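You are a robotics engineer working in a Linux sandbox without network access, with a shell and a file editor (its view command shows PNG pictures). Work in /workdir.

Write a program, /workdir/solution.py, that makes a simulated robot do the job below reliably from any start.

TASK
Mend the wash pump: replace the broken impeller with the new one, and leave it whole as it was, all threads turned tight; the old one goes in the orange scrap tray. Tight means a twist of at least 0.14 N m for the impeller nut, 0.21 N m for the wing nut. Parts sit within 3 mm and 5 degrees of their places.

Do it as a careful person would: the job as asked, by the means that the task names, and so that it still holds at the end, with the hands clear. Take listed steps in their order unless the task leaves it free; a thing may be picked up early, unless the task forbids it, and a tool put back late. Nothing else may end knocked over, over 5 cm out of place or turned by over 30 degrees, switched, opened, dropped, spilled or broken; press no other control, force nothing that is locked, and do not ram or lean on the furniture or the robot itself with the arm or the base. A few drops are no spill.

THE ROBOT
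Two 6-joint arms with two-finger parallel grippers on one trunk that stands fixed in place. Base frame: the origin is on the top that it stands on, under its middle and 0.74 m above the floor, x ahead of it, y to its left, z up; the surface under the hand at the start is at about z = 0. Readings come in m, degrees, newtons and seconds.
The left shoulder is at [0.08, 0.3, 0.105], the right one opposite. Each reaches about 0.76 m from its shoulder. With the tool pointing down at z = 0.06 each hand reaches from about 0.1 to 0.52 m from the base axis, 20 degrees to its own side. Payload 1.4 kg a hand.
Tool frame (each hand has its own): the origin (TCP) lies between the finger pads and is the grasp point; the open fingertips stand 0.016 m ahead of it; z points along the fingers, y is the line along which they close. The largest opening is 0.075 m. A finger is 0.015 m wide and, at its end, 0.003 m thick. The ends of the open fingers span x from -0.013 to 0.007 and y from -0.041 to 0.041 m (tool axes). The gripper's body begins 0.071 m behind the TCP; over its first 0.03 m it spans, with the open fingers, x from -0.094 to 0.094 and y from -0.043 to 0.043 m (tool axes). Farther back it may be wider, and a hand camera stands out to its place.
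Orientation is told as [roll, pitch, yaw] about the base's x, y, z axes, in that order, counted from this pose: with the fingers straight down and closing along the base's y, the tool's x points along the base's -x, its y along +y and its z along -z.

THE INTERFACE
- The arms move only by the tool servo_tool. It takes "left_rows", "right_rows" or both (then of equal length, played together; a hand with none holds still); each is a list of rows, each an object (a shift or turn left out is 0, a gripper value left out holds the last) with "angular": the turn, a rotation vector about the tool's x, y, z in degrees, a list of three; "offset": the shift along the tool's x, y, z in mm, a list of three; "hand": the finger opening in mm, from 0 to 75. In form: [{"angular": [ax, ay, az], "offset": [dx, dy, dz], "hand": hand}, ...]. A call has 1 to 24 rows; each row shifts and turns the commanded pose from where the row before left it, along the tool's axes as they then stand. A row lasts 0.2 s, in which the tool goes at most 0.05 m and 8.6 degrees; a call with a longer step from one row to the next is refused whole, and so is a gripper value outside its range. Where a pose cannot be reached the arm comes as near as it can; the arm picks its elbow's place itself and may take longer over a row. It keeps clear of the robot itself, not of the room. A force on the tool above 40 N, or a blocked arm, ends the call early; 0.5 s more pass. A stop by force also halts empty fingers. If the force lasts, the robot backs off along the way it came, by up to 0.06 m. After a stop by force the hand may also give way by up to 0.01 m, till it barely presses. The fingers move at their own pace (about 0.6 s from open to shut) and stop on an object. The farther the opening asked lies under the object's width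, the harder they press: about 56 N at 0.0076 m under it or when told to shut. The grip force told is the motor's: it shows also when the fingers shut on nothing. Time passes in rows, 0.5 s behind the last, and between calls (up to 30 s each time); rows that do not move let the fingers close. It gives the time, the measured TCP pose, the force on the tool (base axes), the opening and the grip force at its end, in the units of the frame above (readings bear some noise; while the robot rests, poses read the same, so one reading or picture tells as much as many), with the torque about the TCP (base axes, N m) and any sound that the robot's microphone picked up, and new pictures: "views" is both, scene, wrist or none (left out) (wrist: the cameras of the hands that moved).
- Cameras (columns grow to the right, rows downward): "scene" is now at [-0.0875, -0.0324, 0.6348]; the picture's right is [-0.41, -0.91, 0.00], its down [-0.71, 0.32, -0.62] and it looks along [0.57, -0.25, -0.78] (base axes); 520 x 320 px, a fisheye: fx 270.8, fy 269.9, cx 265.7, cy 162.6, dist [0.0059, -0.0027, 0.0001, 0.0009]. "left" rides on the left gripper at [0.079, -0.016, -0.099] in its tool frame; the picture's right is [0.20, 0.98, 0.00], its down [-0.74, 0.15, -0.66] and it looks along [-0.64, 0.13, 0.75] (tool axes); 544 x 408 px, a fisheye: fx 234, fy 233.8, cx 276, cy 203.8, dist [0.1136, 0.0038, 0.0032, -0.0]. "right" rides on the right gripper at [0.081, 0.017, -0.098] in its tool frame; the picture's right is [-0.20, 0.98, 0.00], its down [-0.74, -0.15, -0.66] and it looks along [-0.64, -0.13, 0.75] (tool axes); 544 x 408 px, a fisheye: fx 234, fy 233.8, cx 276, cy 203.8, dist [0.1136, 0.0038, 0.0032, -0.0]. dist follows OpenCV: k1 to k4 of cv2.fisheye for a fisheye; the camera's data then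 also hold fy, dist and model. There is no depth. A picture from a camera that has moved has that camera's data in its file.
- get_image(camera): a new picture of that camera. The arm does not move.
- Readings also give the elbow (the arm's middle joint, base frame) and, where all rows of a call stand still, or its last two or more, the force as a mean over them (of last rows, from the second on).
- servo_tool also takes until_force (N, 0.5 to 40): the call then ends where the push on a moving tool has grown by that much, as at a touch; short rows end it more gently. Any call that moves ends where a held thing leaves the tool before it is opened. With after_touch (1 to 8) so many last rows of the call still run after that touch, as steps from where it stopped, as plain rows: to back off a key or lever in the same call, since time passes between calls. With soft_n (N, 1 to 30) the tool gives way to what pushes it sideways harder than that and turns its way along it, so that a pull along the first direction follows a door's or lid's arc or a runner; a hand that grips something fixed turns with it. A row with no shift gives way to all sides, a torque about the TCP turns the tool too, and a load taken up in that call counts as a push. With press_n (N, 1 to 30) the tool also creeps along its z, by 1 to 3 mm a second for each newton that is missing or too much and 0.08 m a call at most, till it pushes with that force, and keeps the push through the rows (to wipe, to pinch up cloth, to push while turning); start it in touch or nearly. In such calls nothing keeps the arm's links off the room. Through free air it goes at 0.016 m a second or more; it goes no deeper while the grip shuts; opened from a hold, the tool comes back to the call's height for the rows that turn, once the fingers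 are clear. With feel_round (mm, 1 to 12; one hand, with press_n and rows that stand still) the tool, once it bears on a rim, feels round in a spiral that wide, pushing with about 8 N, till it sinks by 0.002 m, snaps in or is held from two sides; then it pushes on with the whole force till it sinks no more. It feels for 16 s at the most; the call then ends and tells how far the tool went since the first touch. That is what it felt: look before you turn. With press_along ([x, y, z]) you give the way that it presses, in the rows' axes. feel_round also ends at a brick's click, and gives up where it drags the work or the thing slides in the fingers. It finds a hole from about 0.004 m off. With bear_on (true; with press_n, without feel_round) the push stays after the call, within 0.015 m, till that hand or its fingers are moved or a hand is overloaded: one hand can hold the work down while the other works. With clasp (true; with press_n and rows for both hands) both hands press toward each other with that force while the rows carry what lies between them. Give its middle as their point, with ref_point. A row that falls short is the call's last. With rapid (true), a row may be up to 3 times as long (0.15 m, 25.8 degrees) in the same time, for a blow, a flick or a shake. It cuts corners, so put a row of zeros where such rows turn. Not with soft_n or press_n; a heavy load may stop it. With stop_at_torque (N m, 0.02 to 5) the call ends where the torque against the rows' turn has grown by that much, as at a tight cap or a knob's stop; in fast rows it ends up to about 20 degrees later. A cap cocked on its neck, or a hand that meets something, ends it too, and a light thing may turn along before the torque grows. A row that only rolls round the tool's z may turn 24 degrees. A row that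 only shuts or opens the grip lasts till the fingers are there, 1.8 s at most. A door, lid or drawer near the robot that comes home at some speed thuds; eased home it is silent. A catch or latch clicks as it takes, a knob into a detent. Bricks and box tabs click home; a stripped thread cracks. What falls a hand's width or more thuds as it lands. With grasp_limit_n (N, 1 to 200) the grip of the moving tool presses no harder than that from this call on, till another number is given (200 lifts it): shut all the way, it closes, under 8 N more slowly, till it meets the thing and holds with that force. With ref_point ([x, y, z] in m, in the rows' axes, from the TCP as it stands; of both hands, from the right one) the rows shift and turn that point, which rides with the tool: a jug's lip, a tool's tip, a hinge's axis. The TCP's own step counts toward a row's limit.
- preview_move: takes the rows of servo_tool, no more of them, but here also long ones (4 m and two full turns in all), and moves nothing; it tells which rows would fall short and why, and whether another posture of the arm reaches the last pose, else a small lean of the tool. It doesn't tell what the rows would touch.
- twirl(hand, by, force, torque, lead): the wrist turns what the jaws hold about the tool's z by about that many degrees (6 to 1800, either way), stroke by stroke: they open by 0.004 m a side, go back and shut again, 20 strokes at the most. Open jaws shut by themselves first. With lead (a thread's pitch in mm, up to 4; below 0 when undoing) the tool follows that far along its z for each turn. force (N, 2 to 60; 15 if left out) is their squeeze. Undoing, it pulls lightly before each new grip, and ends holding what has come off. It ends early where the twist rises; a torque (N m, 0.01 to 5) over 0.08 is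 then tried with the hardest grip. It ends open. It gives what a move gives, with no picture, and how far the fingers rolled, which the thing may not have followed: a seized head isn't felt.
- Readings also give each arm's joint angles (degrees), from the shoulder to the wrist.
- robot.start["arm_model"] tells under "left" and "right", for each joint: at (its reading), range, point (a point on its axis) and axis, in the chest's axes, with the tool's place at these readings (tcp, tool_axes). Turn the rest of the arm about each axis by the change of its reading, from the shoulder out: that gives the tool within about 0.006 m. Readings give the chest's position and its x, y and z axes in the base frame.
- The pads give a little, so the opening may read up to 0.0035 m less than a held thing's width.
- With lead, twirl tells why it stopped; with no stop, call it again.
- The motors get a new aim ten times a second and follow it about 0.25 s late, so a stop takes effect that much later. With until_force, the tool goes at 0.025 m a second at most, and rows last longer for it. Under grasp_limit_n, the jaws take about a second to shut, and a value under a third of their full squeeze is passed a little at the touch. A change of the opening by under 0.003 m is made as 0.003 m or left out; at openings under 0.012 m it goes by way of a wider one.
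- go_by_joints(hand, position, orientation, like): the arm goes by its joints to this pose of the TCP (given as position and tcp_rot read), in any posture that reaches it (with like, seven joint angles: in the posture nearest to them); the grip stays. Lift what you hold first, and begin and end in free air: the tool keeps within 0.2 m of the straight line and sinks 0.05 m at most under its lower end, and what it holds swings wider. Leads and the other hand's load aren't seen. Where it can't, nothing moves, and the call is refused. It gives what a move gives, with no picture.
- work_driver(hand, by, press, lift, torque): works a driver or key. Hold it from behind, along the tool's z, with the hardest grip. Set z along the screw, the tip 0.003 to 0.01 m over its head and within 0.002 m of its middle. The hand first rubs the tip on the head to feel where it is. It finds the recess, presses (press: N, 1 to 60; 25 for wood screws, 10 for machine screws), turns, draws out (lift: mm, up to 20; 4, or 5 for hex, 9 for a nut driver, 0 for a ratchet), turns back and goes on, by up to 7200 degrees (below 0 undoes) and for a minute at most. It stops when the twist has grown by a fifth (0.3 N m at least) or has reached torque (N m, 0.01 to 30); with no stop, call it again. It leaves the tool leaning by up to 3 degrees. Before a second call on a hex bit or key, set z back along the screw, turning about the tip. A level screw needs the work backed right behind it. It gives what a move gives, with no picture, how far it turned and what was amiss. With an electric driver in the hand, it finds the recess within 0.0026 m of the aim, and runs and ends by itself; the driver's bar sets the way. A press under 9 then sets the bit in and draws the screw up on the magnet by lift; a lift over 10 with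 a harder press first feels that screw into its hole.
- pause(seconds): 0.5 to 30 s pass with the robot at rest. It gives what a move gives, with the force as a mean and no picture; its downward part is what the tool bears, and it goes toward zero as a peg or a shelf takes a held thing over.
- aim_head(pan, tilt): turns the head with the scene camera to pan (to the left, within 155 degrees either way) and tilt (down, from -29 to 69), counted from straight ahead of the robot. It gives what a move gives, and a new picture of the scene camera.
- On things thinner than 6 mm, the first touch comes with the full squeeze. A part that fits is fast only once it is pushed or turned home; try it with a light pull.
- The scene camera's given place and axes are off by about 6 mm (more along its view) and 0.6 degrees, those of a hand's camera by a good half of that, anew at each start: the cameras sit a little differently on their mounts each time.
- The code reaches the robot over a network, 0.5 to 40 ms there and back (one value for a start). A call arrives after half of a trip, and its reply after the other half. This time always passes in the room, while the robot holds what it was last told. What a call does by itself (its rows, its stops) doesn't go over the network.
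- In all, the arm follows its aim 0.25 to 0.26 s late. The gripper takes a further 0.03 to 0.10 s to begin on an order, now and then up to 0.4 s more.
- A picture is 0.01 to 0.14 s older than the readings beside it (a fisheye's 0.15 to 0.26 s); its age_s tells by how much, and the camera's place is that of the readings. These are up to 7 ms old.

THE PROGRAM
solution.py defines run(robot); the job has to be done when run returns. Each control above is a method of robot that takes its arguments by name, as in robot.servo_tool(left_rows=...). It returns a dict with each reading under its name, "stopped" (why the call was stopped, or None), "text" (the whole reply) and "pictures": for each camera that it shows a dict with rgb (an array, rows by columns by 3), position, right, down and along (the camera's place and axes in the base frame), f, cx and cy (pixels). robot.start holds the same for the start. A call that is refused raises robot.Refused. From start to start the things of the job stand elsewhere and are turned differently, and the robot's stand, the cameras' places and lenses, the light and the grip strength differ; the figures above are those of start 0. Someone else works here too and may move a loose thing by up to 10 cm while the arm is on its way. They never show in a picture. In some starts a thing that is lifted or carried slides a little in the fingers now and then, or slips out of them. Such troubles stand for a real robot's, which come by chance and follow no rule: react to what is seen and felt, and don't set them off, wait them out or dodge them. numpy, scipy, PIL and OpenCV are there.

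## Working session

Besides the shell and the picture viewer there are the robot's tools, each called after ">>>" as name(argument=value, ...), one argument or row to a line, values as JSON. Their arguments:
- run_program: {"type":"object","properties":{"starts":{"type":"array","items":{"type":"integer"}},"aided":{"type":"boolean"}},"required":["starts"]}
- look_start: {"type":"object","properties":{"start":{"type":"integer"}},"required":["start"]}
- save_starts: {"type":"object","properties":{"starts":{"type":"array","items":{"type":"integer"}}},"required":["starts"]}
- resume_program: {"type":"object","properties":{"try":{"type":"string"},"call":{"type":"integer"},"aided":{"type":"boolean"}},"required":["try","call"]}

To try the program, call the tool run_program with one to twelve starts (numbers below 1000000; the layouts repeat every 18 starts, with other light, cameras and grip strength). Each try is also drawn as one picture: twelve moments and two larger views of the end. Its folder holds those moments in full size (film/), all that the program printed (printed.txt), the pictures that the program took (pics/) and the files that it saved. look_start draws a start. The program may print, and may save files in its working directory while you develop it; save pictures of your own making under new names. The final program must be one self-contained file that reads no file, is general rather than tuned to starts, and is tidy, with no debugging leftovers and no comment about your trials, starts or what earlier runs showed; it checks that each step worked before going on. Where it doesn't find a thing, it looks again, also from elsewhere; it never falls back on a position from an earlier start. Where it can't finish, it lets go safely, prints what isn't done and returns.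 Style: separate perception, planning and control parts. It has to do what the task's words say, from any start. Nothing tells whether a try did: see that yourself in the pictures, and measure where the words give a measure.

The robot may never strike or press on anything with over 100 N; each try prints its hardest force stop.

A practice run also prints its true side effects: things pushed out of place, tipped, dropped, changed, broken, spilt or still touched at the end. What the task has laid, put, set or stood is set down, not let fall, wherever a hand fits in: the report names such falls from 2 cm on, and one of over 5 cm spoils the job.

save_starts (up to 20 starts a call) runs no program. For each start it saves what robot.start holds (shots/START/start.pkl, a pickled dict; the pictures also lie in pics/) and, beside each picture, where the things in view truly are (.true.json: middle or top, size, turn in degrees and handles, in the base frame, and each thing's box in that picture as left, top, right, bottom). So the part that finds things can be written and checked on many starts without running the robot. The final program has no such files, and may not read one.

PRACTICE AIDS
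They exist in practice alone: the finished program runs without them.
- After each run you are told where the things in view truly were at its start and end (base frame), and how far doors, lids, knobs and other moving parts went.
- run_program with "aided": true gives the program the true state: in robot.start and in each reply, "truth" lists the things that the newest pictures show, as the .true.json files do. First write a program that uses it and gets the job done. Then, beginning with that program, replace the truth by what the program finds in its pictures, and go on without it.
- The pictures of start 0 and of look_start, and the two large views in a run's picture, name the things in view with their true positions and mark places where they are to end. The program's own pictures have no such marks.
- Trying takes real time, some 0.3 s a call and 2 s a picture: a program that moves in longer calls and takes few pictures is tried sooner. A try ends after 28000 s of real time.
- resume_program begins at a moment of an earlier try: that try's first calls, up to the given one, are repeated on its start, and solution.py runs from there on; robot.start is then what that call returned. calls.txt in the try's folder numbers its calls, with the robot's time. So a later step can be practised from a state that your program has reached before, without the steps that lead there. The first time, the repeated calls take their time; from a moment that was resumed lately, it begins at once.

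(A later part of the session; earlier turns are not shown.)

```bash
            self.go_back(-90, look=stroke % 4 == 0)
        raise Trouble(f'the {nut.kind.name} does not come off')

    def felt_torque(self):
        """The torque against doing the nut up."""
        readings = []
        for _ in range(2):
            self.hand.play([{}])
            readings.append(self.hand.torque[2])
        return np.mean(readings)

    def do_up(self):
        """Turns the nut, which the hand holds on the start of its thread, down to its seat and tight."""
        nut = self.nut
        for stroke in range(30):
            starting, ending = nut.unwound > THREAD - 1.4, nut.unwound < 1.2
            if self.turn_to(-90, 11.25 if starting or ending else 22.5, press=1.0 * starting, stop_at_torque=self.SNUG):
                if nut.unwound < -3:
                    break
                self.go_back(90, look=stroke % 4 == 1)
            elif self.felt_torque() > self.SNUG:
                if nut.unwound > 2:
                    raise Trouble(f'the {nut.kind.name} has gone on askew')
                nut.unwound = 0.0
                return self.tighten()
            elif self.twist < -80:
                self.go_back(self.twist + 180)
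        nut.unwound = THREAD
        raise Trouble(f'the {nut.kind.name} has not found its thread')

    def tighten(self):
        target, torque = self.nut.kind.tight, 0.0
        for _ in range(60):
            if self.twist < -100:
                self.go_back(self.twist + 180)
            self.turn_to(self.twist - (3 if torque > target / 2 else 6), 6, hard=True)
            torque = self.felt_torque()
            if torque >= target:
                self.nut.unwound = 0.0
                return
        raise Trouble(f'the {self.nut.kind.name} does not get tight')


E
cat > src/k_mechanic.py <<'E'
# ======================================================================================
# Control: taking parts, setting them down and fitting them
# ======================================================================================

def pitch_of(hold):
    """How far a hold is pitched about the line of closing."""
    return np.degrees(np.arcsin(hold[2, 0])) * -1


class Mechanic:
    def __init__(self, world, arms, lookout):
        self.world, self.arms, self.lookout, self.planner = world, arms, lookout, arms.planner

    def reach_for(self, part, destination):
        """Brings a hand over a part and makes sure of the part's place; gives the hand and its hold."""
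        world = self.world
        seated = part.parent is world.pump
        for _ in range(4):
            plan = self.planner.grasp(part, destination) or self.planner.grasp(part, self.planner.on_board)
            if plan is None:
                raise Trouble(f'neither hand can take the {part.kind.name} and bring it on')
            hand, hold, planned = self.arms.hand_of(plan[0]), plan[1], part.place
            if seated and part.kind.tight:
                spanner = Spanner(world, hand, part, pitch_of(hold))
                hold = inverse(planned) @ spanner.pose_at(spanner.first_twist)
            self.arms.travel(hand, raised(planned @ hold, part.kind.height - part.kind.tips + 20), part.kind.gape)
            self.lookout.spot(hand, world.pump if seated else part)
            self.square_up(part, planned)
            distance, angle = gap(planned, part.place)
            if distance < 8 and angle < 8:
                return hand, hold
        raise Trouble(f'the {part.kind.name} does not stay in its place')

    @staticmethod
    def square_up(part, planned):
        """Of the turns in which a part looks the same, keeps the one nearest to the planned one."""
        turned_by = yaw_of(inverse(planned) @ part.place)
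        part.displace(upright(0, 0, 0, (wrap(turned_by, part.kind.period) if part.kind.period else 0) - turned_by))

    def close_in(self, hand, part, hold):
        """Lowers the open fingers round a part."""
        mark = self.world.pump if part.parent is self.world.pump else part
        if not hand.move(raised(part.place @ hold, 3), 8, until_force=15):
            raise Trouble(f'the fingers have met something beside the {part.kind.name}')
        self.world.see(hand.look(), mark)
        hand.move(part.place @ hold, 3, trim=True)
        hand.settle()

    def pick(self, part, destination):
        """Takes a part off the pump or the table; gives the hand that holds it."""
        world, kind = self.world, part.kind
        hand, hold = self.reach_for(part, destination)
        self.close_in(hand, part, hold)
        seated = part.parent is world.pump
        if seated and kind.tight:
            part.landmark = False
            Spanner(world, hand, part, pitch_of(hold)).undo()
            lift = 0
        else:
            hand.grip(kind.width - 4.5)
            lift = kind.entry + 4 if seated else 10
        if not hand.holds(kind):
            part.lost = True
            raise Trouble(f'the fingers have missed the {kind.name}')
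        start = hand.aimed
        part.take(hand.tool)
        hand.load = part
        if seated:
            world.pump.loosen((0.3, 0.3, 0, 0, 0, 0.2))
        for _ in range(4):
            if not lift or hand.move(raised(start, lift), 4, until_force=15):
                break
        else:
            raise Trouble(f'the {kind.name} is stuck')
        self.arms.rise(hand, 15)
        world.see(hand.look(), part)
        return hand

    def let_go(self, hand, opening):
        hand.load = None
        hand.grip(opening)

    def lower_until_borne(self, hand, at):
        """Lowers a part in steps until something bears it; gives the height at which that happened."""
        hand.move(at(5), 10)
        free = hand.force[2]
        for height in (1, -2, -4.5, -7, -9.5, -12):
            if not hand.move(at(height), 2, until_force=8) or hand.force[2] - free > 4 and height < 0:
                break
        return (inverse(at(0)) @ hand.place)[:3, 3] @ at(0)[2, :3]

    def set_down(self, hand, part, place, opening):
        def at(height):
            return raised(place @ inverse(part.T), height)

        if self.lower_until_borne(hand, at) > 5:
            raise Trouble(f'something is in the way of the {part.kind.name}')
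        self.let_go(hand, opening)
        part.stand()
        self.arms.rise(hand, part.kind.height - part.kind.tips + 22)
        self.lookout.spot(hand, part)

    def park(self, hand, part, place):
        world = self.world
        self.arms.travel(hand, raised(place @ inverse(part.T), 35))
        view = hand.look()
        world.see(view, part)
        world.map_board(view, np.hypot(*(world.cells - place[:3, 3])[:, :2].T) < part.kind.radius + 25)
        if not self.planner.has_room(part, place, self.planner.obstacles(part)):
            raise Trouble(f'the place for the {part.kind.name} is not free')
        self.set_down(hand, part, place, part.kind.gape)

    def scrap(self, hand, part, place):
        world = self.world
        for _ in range(4):
            self.arms.travel(hand, raised(place @ inverse(part.T), 50))
            world.see(self.lookout.spot(hand, world.tray), part)
            planned, place = place, self.planner.in_tray(hand.tool, part, inverse(part.T))
            if place is None:
                raise Trouble('the tray is out of reach')
            if flat_distance(planned[:3, 3], place[:3, 3]) < 8:
                self.set_down(hand, part, shifted(planned, place[:3, 3] - planned[:3, 3]), part.kind.width + 12)
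                if flat_distance(part.position, world.tray.position) > 45:
                    raise Trouble(f'the {part.kind.name} is not in the tray')
                return
        raise Trouble('the tray does not stay in its place')

    def slide_on(self, hand, part, place):
        """Lowers a part over its guides as far as it should go."""
        world, kind = self.world, part.kind
        on_pump, rest = inverse(world.pump.place) @ place, THREAD if kind.tight else 0.0

        def at(height):
            return world.pump.place @ raised(on_pump, height) @ inverse(part.T)

        def take_aim():
            view = hand.look()
            return all([world.see(view, world.pump), world.see(view, part)])

        self.arms.travel(hand, at(max(kind.entry, STUD_TOP - on_pump[2, 3]) + 12))
        view = self.lookout.spot(hand, world.pump)
        world.see(view, part)
        self.arms.go(hand, at(kind.entry + 8))
        for attempt in range(4):
            take_aim()
            for height in (5, 3.5, 2.2, 1.5, 1.0):
                hand.move(at(kind.entry + height), 2, trim=True)
                if height < 3 and np.hypot(*world.off_seat(part)[:2, 3]) < 0.45:
                    break
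            free = hand.force[2]
            if hand.move(at(kind.entry - 3), 1.5, trim=True, until_force=9):
                hand.move(at(rest - 1.5), 1.5 if kind.tight else 3, until_force=12)
            hand.tool.strain()
            world.pump.loosen((0.3, 0.3, 0, 0, 0, 0.2))
            take_aim()
            hand.tool.strain()
            if world.off_seat(part)[2, 3] < rest + 2:
                return
            hand.move(at(kind.entry + 7), 4)
        raise Trouble(f'the {kind.name} does not go on')

    def fit(self, hand, part, place):
        world, kind = self.world, part.kind
        self.slide_on(hand, part, place)
        pitch, off = pitch_of(inverse(part.T)), world.off_seat(part)
        hand.load = None
        if kind.tight:
            part.put(world.pump, part.seat @ upright(0, 0, THREAD, yaw_of(off)), (0.1, 0.1, 0.1, 0.1, 0.1, 3))
            part.unwound = THREAD
            Spanner(world, hand, part, pitch).do_up()
        else:
            part.put(world.pump, part.seat @ upright(*off[:2, 3], 0, yaw_of(off)), (0.7, 0.7, 0.7, 0.7, 0.7, 0.7))
        hand.grip(kind.gape)
        self.arms.rise(hand, kind.height - kind.tips + 20)
        view = self.lookout.spot(hand, world.pump)
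        if not kind.tight:
            if not world.see(view, part):
                part.lost = True
                raise Trouble(f'the {kind.name} has not stayed on the pump')
            off = world.off_seat(part)
            if np.linalg.norm(off[:3, 3]) > 2.5 or tilt_of(off) > 3.5:
                raise Trouble(f'the {kind.name} does not sit right')
            part.landmark = kind is HOUSING

    def back_off(self):
        """After a trouble: lets go of what is not carried, and gets clear of the work."""
        for hand in self.arms.hands:
            if not hand.retired:
                try:
                    if hand.load is None and hand.opening < 70:
                        hand.grip(min(75, max(hand.opening + 16, 42)))
                    self.arms.rise(hand, min(50, max(0, self.arms.WAITING_HEIGHT - hand.place[2, 3])))
                except Trouble as trouble:
                    print(f'Also, {trouble}.')


E
cat > src/l_job.py <<'E'
# ======================================================================================
# The job
# ======================================================================================

class Job:
    ATTEMPTS = 6

    def __init__(self, robot):
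        self.robot, self.world = robot, World()
        self.arms = Arms(robot, self.world)
        self.lookout = Lookout(robot, self.world, self.arms)
        self.mechanic = Mechanic(self.world, self.arms, self.lookout)
        self.done = 0

    def steps(self):
        world = self.world
        steps = [('find the pump', self.lookout.survey), ('learn how the hands are off', self.lookout.calibrate)]
        steps += [(f'take off the {part.kind.name}', partial(self.take_off, part))
                  for part in world.nuts + [world.housing, world.ring, world.cap]]
        steps += [('put the old impeller in the tray', self.scrap)]
        steps += [(f'fit the {part.kind.name}', partial(self.fit, part))
                  for part in [world.new, world.cap, world.ring, world.housing] + world.nuts[::-1]]
        return steps + [('take the hands away', self.withdraw)]

    def bring(self, part, destination, deliver):
        """Takes a part from wherever it is and delivers it; a hold that will not do is changed on the board."""
        planner = self.arms.planner
        for thing in (self.world.pump, part):
            if thing.lost:
                self.lookout.find(thing)
        for _ in range(3):
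            hand = self.arms.hand_of(part.parent) if part.held else self.mechanic.pick(part, destination)
            place = destination(hand.tool, part, inverse(part.T))
            if place is not None:
                return deliver(hand, part, place)
            place = planner.on_board(hand.tool, part, inverse(part.T))
            if place is None:
                break
            self.mechanic.park(hand, part, place)
        raise Trouble(f'the {part.kind.name} cannot be brought to its place')

    def take_off(self, part):
        self.bring(part, self.arms.planner.on_board, self.mechanic.park)

    def scrap(self):
        if self.world.tray.lost:
            self.lookout.find(self.world.tray)
        self.bring(self.world.old, self.arms.planner.in_tray, self.mechanic.scrap)

    def fit(self, part):
        self.bring(part, self.arms.planner.on_pump, self.mechanic.fit)

    def withdraw(self):
        for hand in self.arms.hands:
            self.arms.retire(hand)

    def attempt(self, name, action):
        """Tries a step until it works; tells whether it did."""
        for _ in range(self.ATTEMPTS):
            try:
                action()
                return True
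            except (Trouble, self.robot.Refused) as trouble:
                print(f'Trying to {name}: {trouble}.')
                self.mechanic.back_off()
        return False

    def give_up(self):
        """Sets down what a hand still holds and takes the hands away."""
        for hand in self.arms.hands:
            if hand.load:
                self.attempt(f'set down the {hand.load.kind.name}', partial(self.take_off, hand.load))
        self.attempt('take the hands away', self.withdraw)

    def run(self):
        steps = self.steps()
        while self.done < len(steps) and self.attempt(*steps[self.done]):
            self.done += 1
        if self.done == len(steps):
            print('The pump is mended.')
        else:
            self.give_up()
            print('Not done: ' + '; '.join(name for name, _ in steps[self.done:]) + '.')


def run(robot):
    Job(robot).run()
E
sed -i 's/import cached_property, lru_cache/import cached_property, lru_cache, partial/' src/a_geometry.py
python3 - <<'E'
p='/workdir/src/f_world.py'; s=open(p).read()
s=s.replace('''    def map_board(''','''    def search_pump(self, view, part):
        """Looks for a lost part on its seat, then lying on the pump; tells whether it is there."""
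        was, height = part.place, np.clip(part.unwound, 0, THREAD)
        part.put(self.pump, raised(part.seat, height), (0.7, 0.7, 1.5, 1, 1, 1))
        part.landmark = False
        if part.kind is WING_NUT:
            part.displace(upright(0, 0, 0, 5 * np.argmax(self.turn_scores(view, part))))
        elif part.kind is GUIDE_RING:
            part.displace(upright(0, 0, 0, yaw_of(inverse(part.place) @ was)))
        if self.see(view, part) and np.hypot(*self.off_seat(part)[:2, 3]) < 3:
            part.lost = False
            return True
        part.put(None, was, np.ones(6))
        floors = [PLATE] + [WING_SEAT] * (self.housing.parent is self.pump and not self.housing.lost)
        return any(self.search(view, part, self.pump.position, 70, self.pump.position[2] + floor) for floor in floors)

    def map_board(''')
open(p,'w').write(s)
p='/workdir/src/g_planning.py'; s=open(p).read()
s=s.replace('''def raised(T, height):
    return shifted(T, height * UP)


''','')
open(p,'w').write(s)
p='/workdir/src/a_geometry.py'; s=open(p).read()
s=s.replace('''def turned(T''','''def raised(T, height):
    return shifted(T, height * UP)


def turned(T''')
open(p,'w').write(s)
E
./mk.sh
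```

```text
1912 solution.py
```

```bash
cd /workdir && ls && cat mk.sh && wc -l src/* dev/* && cat src/a_geometry.py src/b_shapes.py
```

```text
__pycache__
dev
kin.py
mk.sh
montage.py
pics
runs
shots
solution.py
src
start0
v
#!/bin/bash
# dev build: sources + given dev files
cd /workdir; cat src/*.py "$@" > solution.py; python3 -m py_compile solution.py && wc -l solution.py
     122 src/a_geometry.py
     137 src/b_shapes.py
     135 src/c_parts.py
     183 src/d_vision.py
     216 src/e_belief.py
     214 src/f_world.py
     194 src/g_planning.py
     192 src/h_hand.py
     104 src/i_lookout.py
     132 src/j_nuts.py
     196 src/k_mechanic.py
      87 src/l_job.py
      35 dev/base0.py
      59 dev/cal.py
      39 dev/cal2.py
      16 dev/crop.py
      34 dev/fake.py
      81 dev/lab.py
       0 dev/old
  283767 dev/seen.pkl
      24 dev/t1.py
      26 dev/t2.py
      20 dev/t3.py
      25 dev/t4.py
      37 dev/t5.py
     108 dev/t6.py
     132 dev/t7.py
     165 dev/t8.py
      14 dev/t9.py
      27 dev/test_find.py
      59 dev/tools.py
      56 dev/vis0.py
  286636 totalwc: dev/old: Is a directory
```

```bash
cd /workdir && cat src/c_parts.py src/d_vision.py
```

```text
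# ======================================================================================
# Perception: the parts, each in a frame under the middle of its foot
# ======================================================================================

BOARD = 8.0           # the parts board's top, above the robot's base
TRAY_FLOOR = 4.0      # above the tray's foot
PLATE = 66.0          # this and the heights below are above the motor's foot
IMPELLER_SEAT = 70.0
CAP_SEAT = 83.0
SHAFT_TOP = 94.0
WING_SEAT = 102.0
STUD_TOP = 113.0
THREAD = 6.0          # a nut leaves its thread this far above its seat; the pitch is 1 mm
STUDS = [60.0 * direction(angle) for angle in (0, 125, -125)]


def motor_shape():
    shape = Shape().ring(72, 64.8, 90).ring(72, 59.6, 60).tube(71.6, 59.9, 64.5).ring(40.55, 69.3, 48, bulge=1.4)
    shape.block(box_corners((-60, 60), (-60, 60), (0, 3))).block(box_corners((-40, 40), (-55, 55), (0, 55)))
    for stud in map(pose, STUDS):
        shape.tube(2.64, 68, 101, 8, frame=stud).tube(3.1, 102, 108, 2, frame=stud)
        shape.tube(2.1, 108.5, STUD_TOP, 2, frame=stud).ring(1.95, 113.4, 8, frame=stud)
    return shape.tube(3.1, PLATE, SHAFT_TOP)


def housing_shape():
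    shape = Shape().ring(47.08, 36.3, 72).tube(47, 0, 36, 5)
    shape.ring(18.76, 60, 48, -1).ring(22.55, 60.25, 40).tube(22.2, 36, 55, 3, bore=18.8).tube(22, 55, 60, bore=18.8)
    spout = pose((0, 0, 18.4), turn((0, -90, 0)))
    shape.tube(13, 47, 74, 8, frame=spout).tube(13.5, 74, 81.4, frame=spout).ring(12.45, 81.7, 20, frame=spout)
    for stud in map(pose, STUDS):
        shape.tube(8.65, 0, 36, 5, frame=stud).ring(8.6, 36.3, 16, 1, frame=stud)
    return shape


def guide_ring_shape():
    shape = Shape().ring(38.07, 21.4, 72).tube(37.8, 0, 21.2, 3, bore=13.6)
    return shape.ring(17.47, 34.25, 40).tube(17.3, 21.2, 34, 2, bore=13.6).ring(13.34, 34, 32, -1)


def impeller_shape():
    shape = Shape().ring(27.15, 2.8, 60, 1).tube(27, 0, 2.6)
    return shape.ring(8.1, 13, 24, 1).tube(7.9, 0, 12.8).ring(3.94, 12.9, 16, -1)


def cap_shape():
    return Shape().ring(10.75, 14.75, 36, 1).tube(11.05, 0, 13.5, 5)


def wing_nut_shape():
    wing = Shape().outline(np.array([(11.8, -1.85, 20), (16, -1.85, 19.5), (16, 1.85, 19.5), (11.8, 1.85, 20)]), 2)
    wing.line((7.4, -1.85, 13.2), (11.8, -1.85, 20), 4).line((7.4, 1.85, 13.2), (11.8, 1.85, 20), 4)
    wing.block([(x, y, z) for x, z in ((7, 4), (7, 12.5), (12, 19.7), (15.7, 19.3), (15.7, 14)) for y in (-1.6, 1.6)])
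    hub = Shape().ring(7.5, 13.05, 20).ring(3.3, 12.9, 10, -1).tube(7.4, 0, 12.8)
    return hub.add(wing).add(wing, upright(0, 0, 0, 180))


def tray_shape():
    shape = Shape().block(box_corners((-53, 53), (-53, 53), (0, TRAY_FLOOR - 0.5)))
    wall = Shape().line((55, -44, 21), (55, 44, 21), 16).line((54.4, -44, 1), (54.4, 44, 1), 16)
    wall.line((52.3, -44, 21), (52.3, 44, 21), 6).block(box_corners((52.5, 54.2), (-52, 52), (1.5, 20.5)))
    for yaw in (0, 90, 180, 270):
        shape.add(wall, upright(0, 0, 0, yaw))
    return shape


@dataclass(frozen=True, eq=False)
class Kind:
    """What a part looks like and how it is held."""

    name: str
    shape: Shape
    radius: float            # of the room it needs on the board
    height: float
    period: float            # the turn after which it looks the same; 0 if it is round
    face: tuple              # radius and height of a ring on its top, where its colour is judged
    warmth: tuple            # the range of log(red / blue) there
    tips: float = 0.0        # how far above its foot the fingertips hold it
    width: float = 0.0       # the opening that is read when it is held
    gape: float = 0.0        # the opening with which the fingers come
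    entry: float = 0.0       # how far above its seat it begins to be guided
    tight: float = 0.0       # the torque to which it is turned; 0 if it has no thread


MOTOR = Kind('motor', motor_shape(), 86, STUD_TOP, 360, (52, PLATE), (-0.6, 0.8))
TRAY = Kind('scrap tray', tray_shape(), 78, 22, 90, (42, TRAY_FLOOR), (0.42, 9))
HOUSING = Kind('housing', housing_shape(), 82, 60, 360, (35, 36), (-0.5, 0.7), 40, 43.9, 70, STUD_TOP - PLATE)
GUIDE_RING = Kind('guide ring', guide_ring_shape(), 38, 34, 0, (28, 22), (-9, -0.05), 25.5, 33.5, 58, 16)
OLD_IMPELLER = Kind('old impeller', impeller_shape(), 27, 13, 0, (19, 4), (0.2, 9), 0.6, 52.9, 70, 24)
NEW_IMPELLER = Kind('new impeller', impeller_shape(), 27, 13, 0, (19, 4), (-0.5, 0.45), 0.6, 52.9, 70, 24)
CAP = Kind('impeller nut', cap_shape(), 11, 15, 0, (6, 15), (0.2, 9), 3, 21, 44, 11, 0.25)
WING_NUT = Kind('wing nut', wing_nut_shape(), 16, 20, 180, (5.5, 13), (-0.7, 0.9), 3.5, 13.4, 42, 11, 0.35)


def finger_edges(opening, eye):
    """The edges of the two fingers that a hand camera at `eye` sees against the background."""
    shape = Shape()
    for side in (-1, 1):
        def at(z, width, x=None):
            return (5.39 + 0.0071 * (16 - z) if x is None else x), side * (opening / 2 + width), z

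        if side * eye[1] > 0:
            outer = at(14, 3.02), at(-12.95, 7.32), at(-50, 22.03)
        else:
            outer = at(14, 2.69), at(-12.18, 7.62), at(-44, 21.21)
        shape.line(*outer[:2], 10).line(*outer[1:], 16).line(at(16, 0.8, 4.47), at(16, 1.2, 4.47), 2)
        if side * eye[1] < opening / 2 - 3:
            shape.line(at(4, 0.92, -20.5), at(-31, 0.92, -40.8), 20)
        elif side * eye[1] > opening / 2 + 3:
            shape.line(at(9, 0.92), at(-35, 0.92), 20)
    return shape


def gripper_pieces(opening, camera_side):
    """The corners of convex pieces that together hold the gripper, in the tool's frame."""
    knuckle = [(6, 0, -12), (6, 7.6, -12), (-31, 0, -12), (-31, 7.6, -12)]
    tip = [(x, width, 16) for x in (5.5, -13) for width in (0, 3)]
    root = [(7, 0, -66), (7, 25, -66), (7, 24, -50), (-75, 0, -60), (-75, 24, -60)]
    fingers = [np.array([(x, side * (opening / 2 + width), z) for x, width, z in knuckle + end], float)
               for side in (-1, 1) for end in (tip, root)]
    body = box_corners((-94, 8), (-52, 52), (-58, -150))
    rail = box_corners((-70, 8), (-68 * camera_side, 86 * camera_side), (-75, -150))
    camera = box_corners((8, 98), (-8 * camera_side, 48 * camera_side), (-82, -135))
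    return fingers + [body, rail, camera]


@lru_cache(maxsize=None)
def gripper_screen(opening):
    """What the gripper hides from its own camera."""
    shape = Shape()
    for piece in gripper_pieces(opening, 1)[:5]:
        shape.block(piece, 2.0)
    return shape


# ======================================================================================
# Perception: pictures, and fitting shapes to them
# ======================================================================================

def camera_pose(picture):
    axes = squared(np.array([picture[key] for key in ('right', 'down', 'along')], float).T)
    return pose(np.array(picture['position']) * 1000, axes)


class View:
    """A fisheye picture, the frame of its camera, and the solids of the robot that stand before it."""

    def __init__(self, picture, camera, screen):
        self.camera, self.screen = camera, screen
        self.focal = np.array([picture['f'], picture.get('fy', picture['f'])])
        self.centre = np.array([picture['cx'], picture['cy']])
        self.warp = np.r_[np.array(picture.get('dist', np.zeros(4)))[::-1], 1.0]
        self.rgb = np.asarray(picture['rgb'])[..., :3]
        self.smooth = cv2.GaussianBlur(self.rgb.astype(np.float32), (0, 0), 0.7)
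        self.size = np.array(self.rgb.shape[1::-1])

    def project(self, points):
        """Pixels of points in the camera's frame."""
        radial = np.hypot(points[..., 0], points[..., 1]) + 1e-12
        angle = np.arctan2(radial, points[..., 2])
        scale = angle * np.polyval(self.warp, angle ** 2) / radial
        return points[..., :2] * scale[..., None] * self.focal + self.centre

    def shows(self, points, screen, margin=5):
        """Which points in the camera's frame are in the picture and not behind the screen."""
        pixels = self.project(points)
        inside = ((pixels > margin) & (pixels < self.size - 1 - margin)).all(-1)
        inside &= np.linalg.norm(pixels - self.centre, axis=-1) < 0.515 * self.size[0]
        inside[inside] = ~screen.hides(points[inside], np.zeros(3))
        return inside

    def colours(self, pixels):
        pixels = np.asarray(pixels, np.float32)
        grid = pixels.reshape(len(pixels), -1, 2)
        values = cv2.remap(self.smooth, grid[..., 0], grid[..., 1], cv2.INTER_LINEAR,
                           borderMode=cv2.BORDER_REPLICATE)
        return values.reshape(pixels.shape[:-1] + (3,))

    def tints(self, points):
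        """How warm and how green the picture is at points in the camera's frame."""
        red, green, blue = np.log(self.colours(self.project(points)) + 4).T
        return red - blue, green - np.maximum(red, blue)

    @cached_property
    def strength(self):
        """For each of eight normal directions, a map of how clear an edge is near each pixel."""
        level = cv2.GaussianBlur(self.smooth.mean(2), (0, 0), 2)[..., None] + 30
        across = cv2.Sobel(self.smooth, cv2.CV_32F, 1, 0, scale=0.125) / level
        down = cv2.Sobel(self.smooth, cv2.CV_32F, 0, 1, scale=0.125) / level
        xx, xy, yy = (np.einsum('ijk,ijk->ij', a, b) for a, b in ((across, across), (across, down), (down, down)))
        total = xx + yy + 1e-9
        maps = []
        for angle in np.arange(8) * np.pi / 8:
            cos, sin = float(np.cos(angle)), float(np.sin(angle))
            share = (xx * cos * cos + 2 * xy * cos * sin + yy * sin * sin) / total
            clear = cv2.GaussianBlur(share * share * share * total / (total + 0.06 ** 2), (0, 0), 1.2)
            maps.append(np.pad(clear, Fitter.WIDEST))
        return np.array(maps)


@dataclass
class Fit:
    """A shape's pose in the camera's frame, with the share of its visible edges that were found."""

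    T: np.ndarray
    support: float
    count: int
    information: np.ndarray


class Fitter:
    """Lays a shape's edges on a picture's. Poses are in the camera's frame."""

    NOISE = 0.6
    FAINTEST = 0.03
    WIDEST = 90

    def __init__(self, view, shape, screen, guess, covariance):
        self.view, self.shape, self.screen = view, shape, screen
        self.guess, self.covariance, self.prior = guess, covariance, np.linalg.inv(covariance)

    def visible(self, T):
        eye = inverse(T)[:3, 3]
        edges = self.shape.edges_from(eye)
        edges = edges[self.view.shows(carry(T, edges[:, :3]), self.screen)]
        return edges[~self.shape.hides(edges[:, :3], eye)]

    def lay(self, edges, T):
        """The edges' pixels and normals."""
        pixels = self.view.project(carry(T, edges[:, :3]))
        along = self.view.project(carry(T, edges[:, :3] + 0.2 * edges[:, 3:6])) - pixels
        along /= np.linalg.norm(along, axis=1)[:, None] + 1e-12
        return pixels, np.c_[along[:, 1], -along[:, 0]]

    def cells(self, edges, T):
        """Where the edges lie in the view's maps of strength."""
        pixels, normals = self.lay(edges, T)
        columns, rows = np.round(pixels).astype(int).T + self.WIDEST
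        return np.round(np.arctan2(normals[:, 1], normals[:, 0]) * 8 / np.pi).astype(int) % 8, rows, columns

    def rates(self, edges, T):
        """How each edge's pixel moves with each of the six parts of a step."""
        pixels = self.view.project(carry(T, edges[:, :3]))
        moved = np.array([carry(T @ nudge(step), edges[:, :3]) for step in 0.01 * np.eye(6)])
        return (self.view.project(moved) - pixels).transpose(1, 2, 0) / 0.01

    def search(self, pixels, normals, signs, reach):
        """How far along each normal the clearest edge lies, and how clear it is."""
        steps = np.arange(-reach - 1.5, reach + 1.51, 0.5)
        along = normals[:, ::-1] * [-1, 1]
        line = pixels[:, None] + steps[None, :, None] * normals[:, None]
        profile = sum(self.view.colours(line + side * along[:, None]) for side in (-1.2, 0, 1.2)) / 3
        slope = profile[:, 4:] - profile[:, :-4]
        slope = slope / (2 * profile.mean((1, 2))[:, None, None] + 60)
        size = np.linalg.norm(slope, axis=2)
        size = np.where(slope.sum(2) * signs[:, None] < 0, 0, size)
        steps = steps[3:-3]
        before, here, after = size[:, :-2], size[:, 1:-1], size[:, 2:]
        peaks = np.where((here >= before) & (here >= after), here, 0)
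        best = np.argmax(np.sqrt(peaks) * np.exp(-0.5 * (steps / reach) ** 2), axis=1)
        a, b, c, peak = (values[np.arange(len(pixels)), best] for values in (before, here, after, peaks))
        offset = steps[best] + 0.25 * np.clip((a - c) / (a - 2 * b + c - 1e-9), -1, 1)
        return offset, np.where(peak > self.FAINTEST, peak / (peak + 0.04), 0)

    def refine(self, T, reaches=(3, 2, 1.5, 1.5)):
        support, edges, information = 0.0, [], np.zeros((6, 6))
        for number, reach in enumerate(reaches):
            if number % 2 == 0:
                edges = self.visible(T)
            if len(edges) < 8:
                return Fit(T, 0.0, 0, information)
            pixels, normals = self.lay(edges, T)
            offset, clear = self.search(pixels, normals, edges[:, 6], reach)
            slope = np.einsum('nij,ni->nj', self.rates(edges, T), normals)
            astray = step_of(inverse(self.guess) @ T)
            step = np.zeros(6)
            for width in (reach, reach / 2, reach / 3.5, reach / 3.5):
                weight = clear / (1 + ((offset - slope @ step) / width) ** 2) ** 2 / self.NOISE ** 2
                information = slope.T @ (slope * weight[:, None])
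                step = np.linalg.solve(information + self.prior, slope.T @ (weight * offset) - self.prior @ astray)
            T = T @ nudge(step)
            support = np.mean(np.minimum(clear / 0.7, 1) * np.exp(-0.5 * ((offset - slope @ step) / 0.6) ** 2))
        return Fit(T, support, len(edges), information)

    def starts(self, number):
        """Scores and poses that put the shape where the picture has edges like its own."""
        edges = self.visible(self.guess)
        if len(edges) < 8:
            return []
        mean_rate = self.rates(edges, self.guess).mean(0)
        wander = mean_rate @ self.covariance @ mean_rate.T + np.eye(2)
        reach = np.minimum(3 * np.sqrt(np.diag(wander)) + 2, self.WIDEST).astype(int)
        score = np.zeros(2 * reach[::-1] + 1, np.float32)
        for index, v, u in zip(*self.cells(edges, self.guess)):
            score += self.view.strength[index, v - reach[1]:v + reach[1] + 1, u - reach[0]:u + reach[0] + 1]
        rows, columns = np.nonzero(score >= cv2.dilate(score, np.ones((5, 5))))
        gain = self.covariance @ mean_rate.T @ np.linalg.inv(wander)
        return [(score[rows[i], columns[i]] / (len(edges) + 10), self.guess @ nudge(gain @ ([columns[i], rows[i]] - reach)))
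                for i in np.argsort(-score[rows, columns])[:number]]

    def turn_scores(self, T, period):
        """How well the edges meet the picture's as the shape turns about its axis in steps of five degrees."""
        scores = []
        for yaw in np.arange(0, period, 5):
            candidate = T @ upright(0, 0, 0, yaw)
            edges = self.visible(candidate)
            scores.append(self.view.strength[self.cells(edges, candidate)].sum() / (len(edges) + 10))
        return np.array(scores)

    def merit(self, fit):
        astray = step_of(inverse(self.guess) @ fit.T)
        return fit.support - 0.004 * astray @ self.prior @ astray

    def best(self, number=3):
        fits = [self.refine(T, (5, 4, 3, 2, 1.5, 1.5)) for _, T in self.starts(number)]
        return max([self.refine(self.guess)] + fits, key=self.merit)
```

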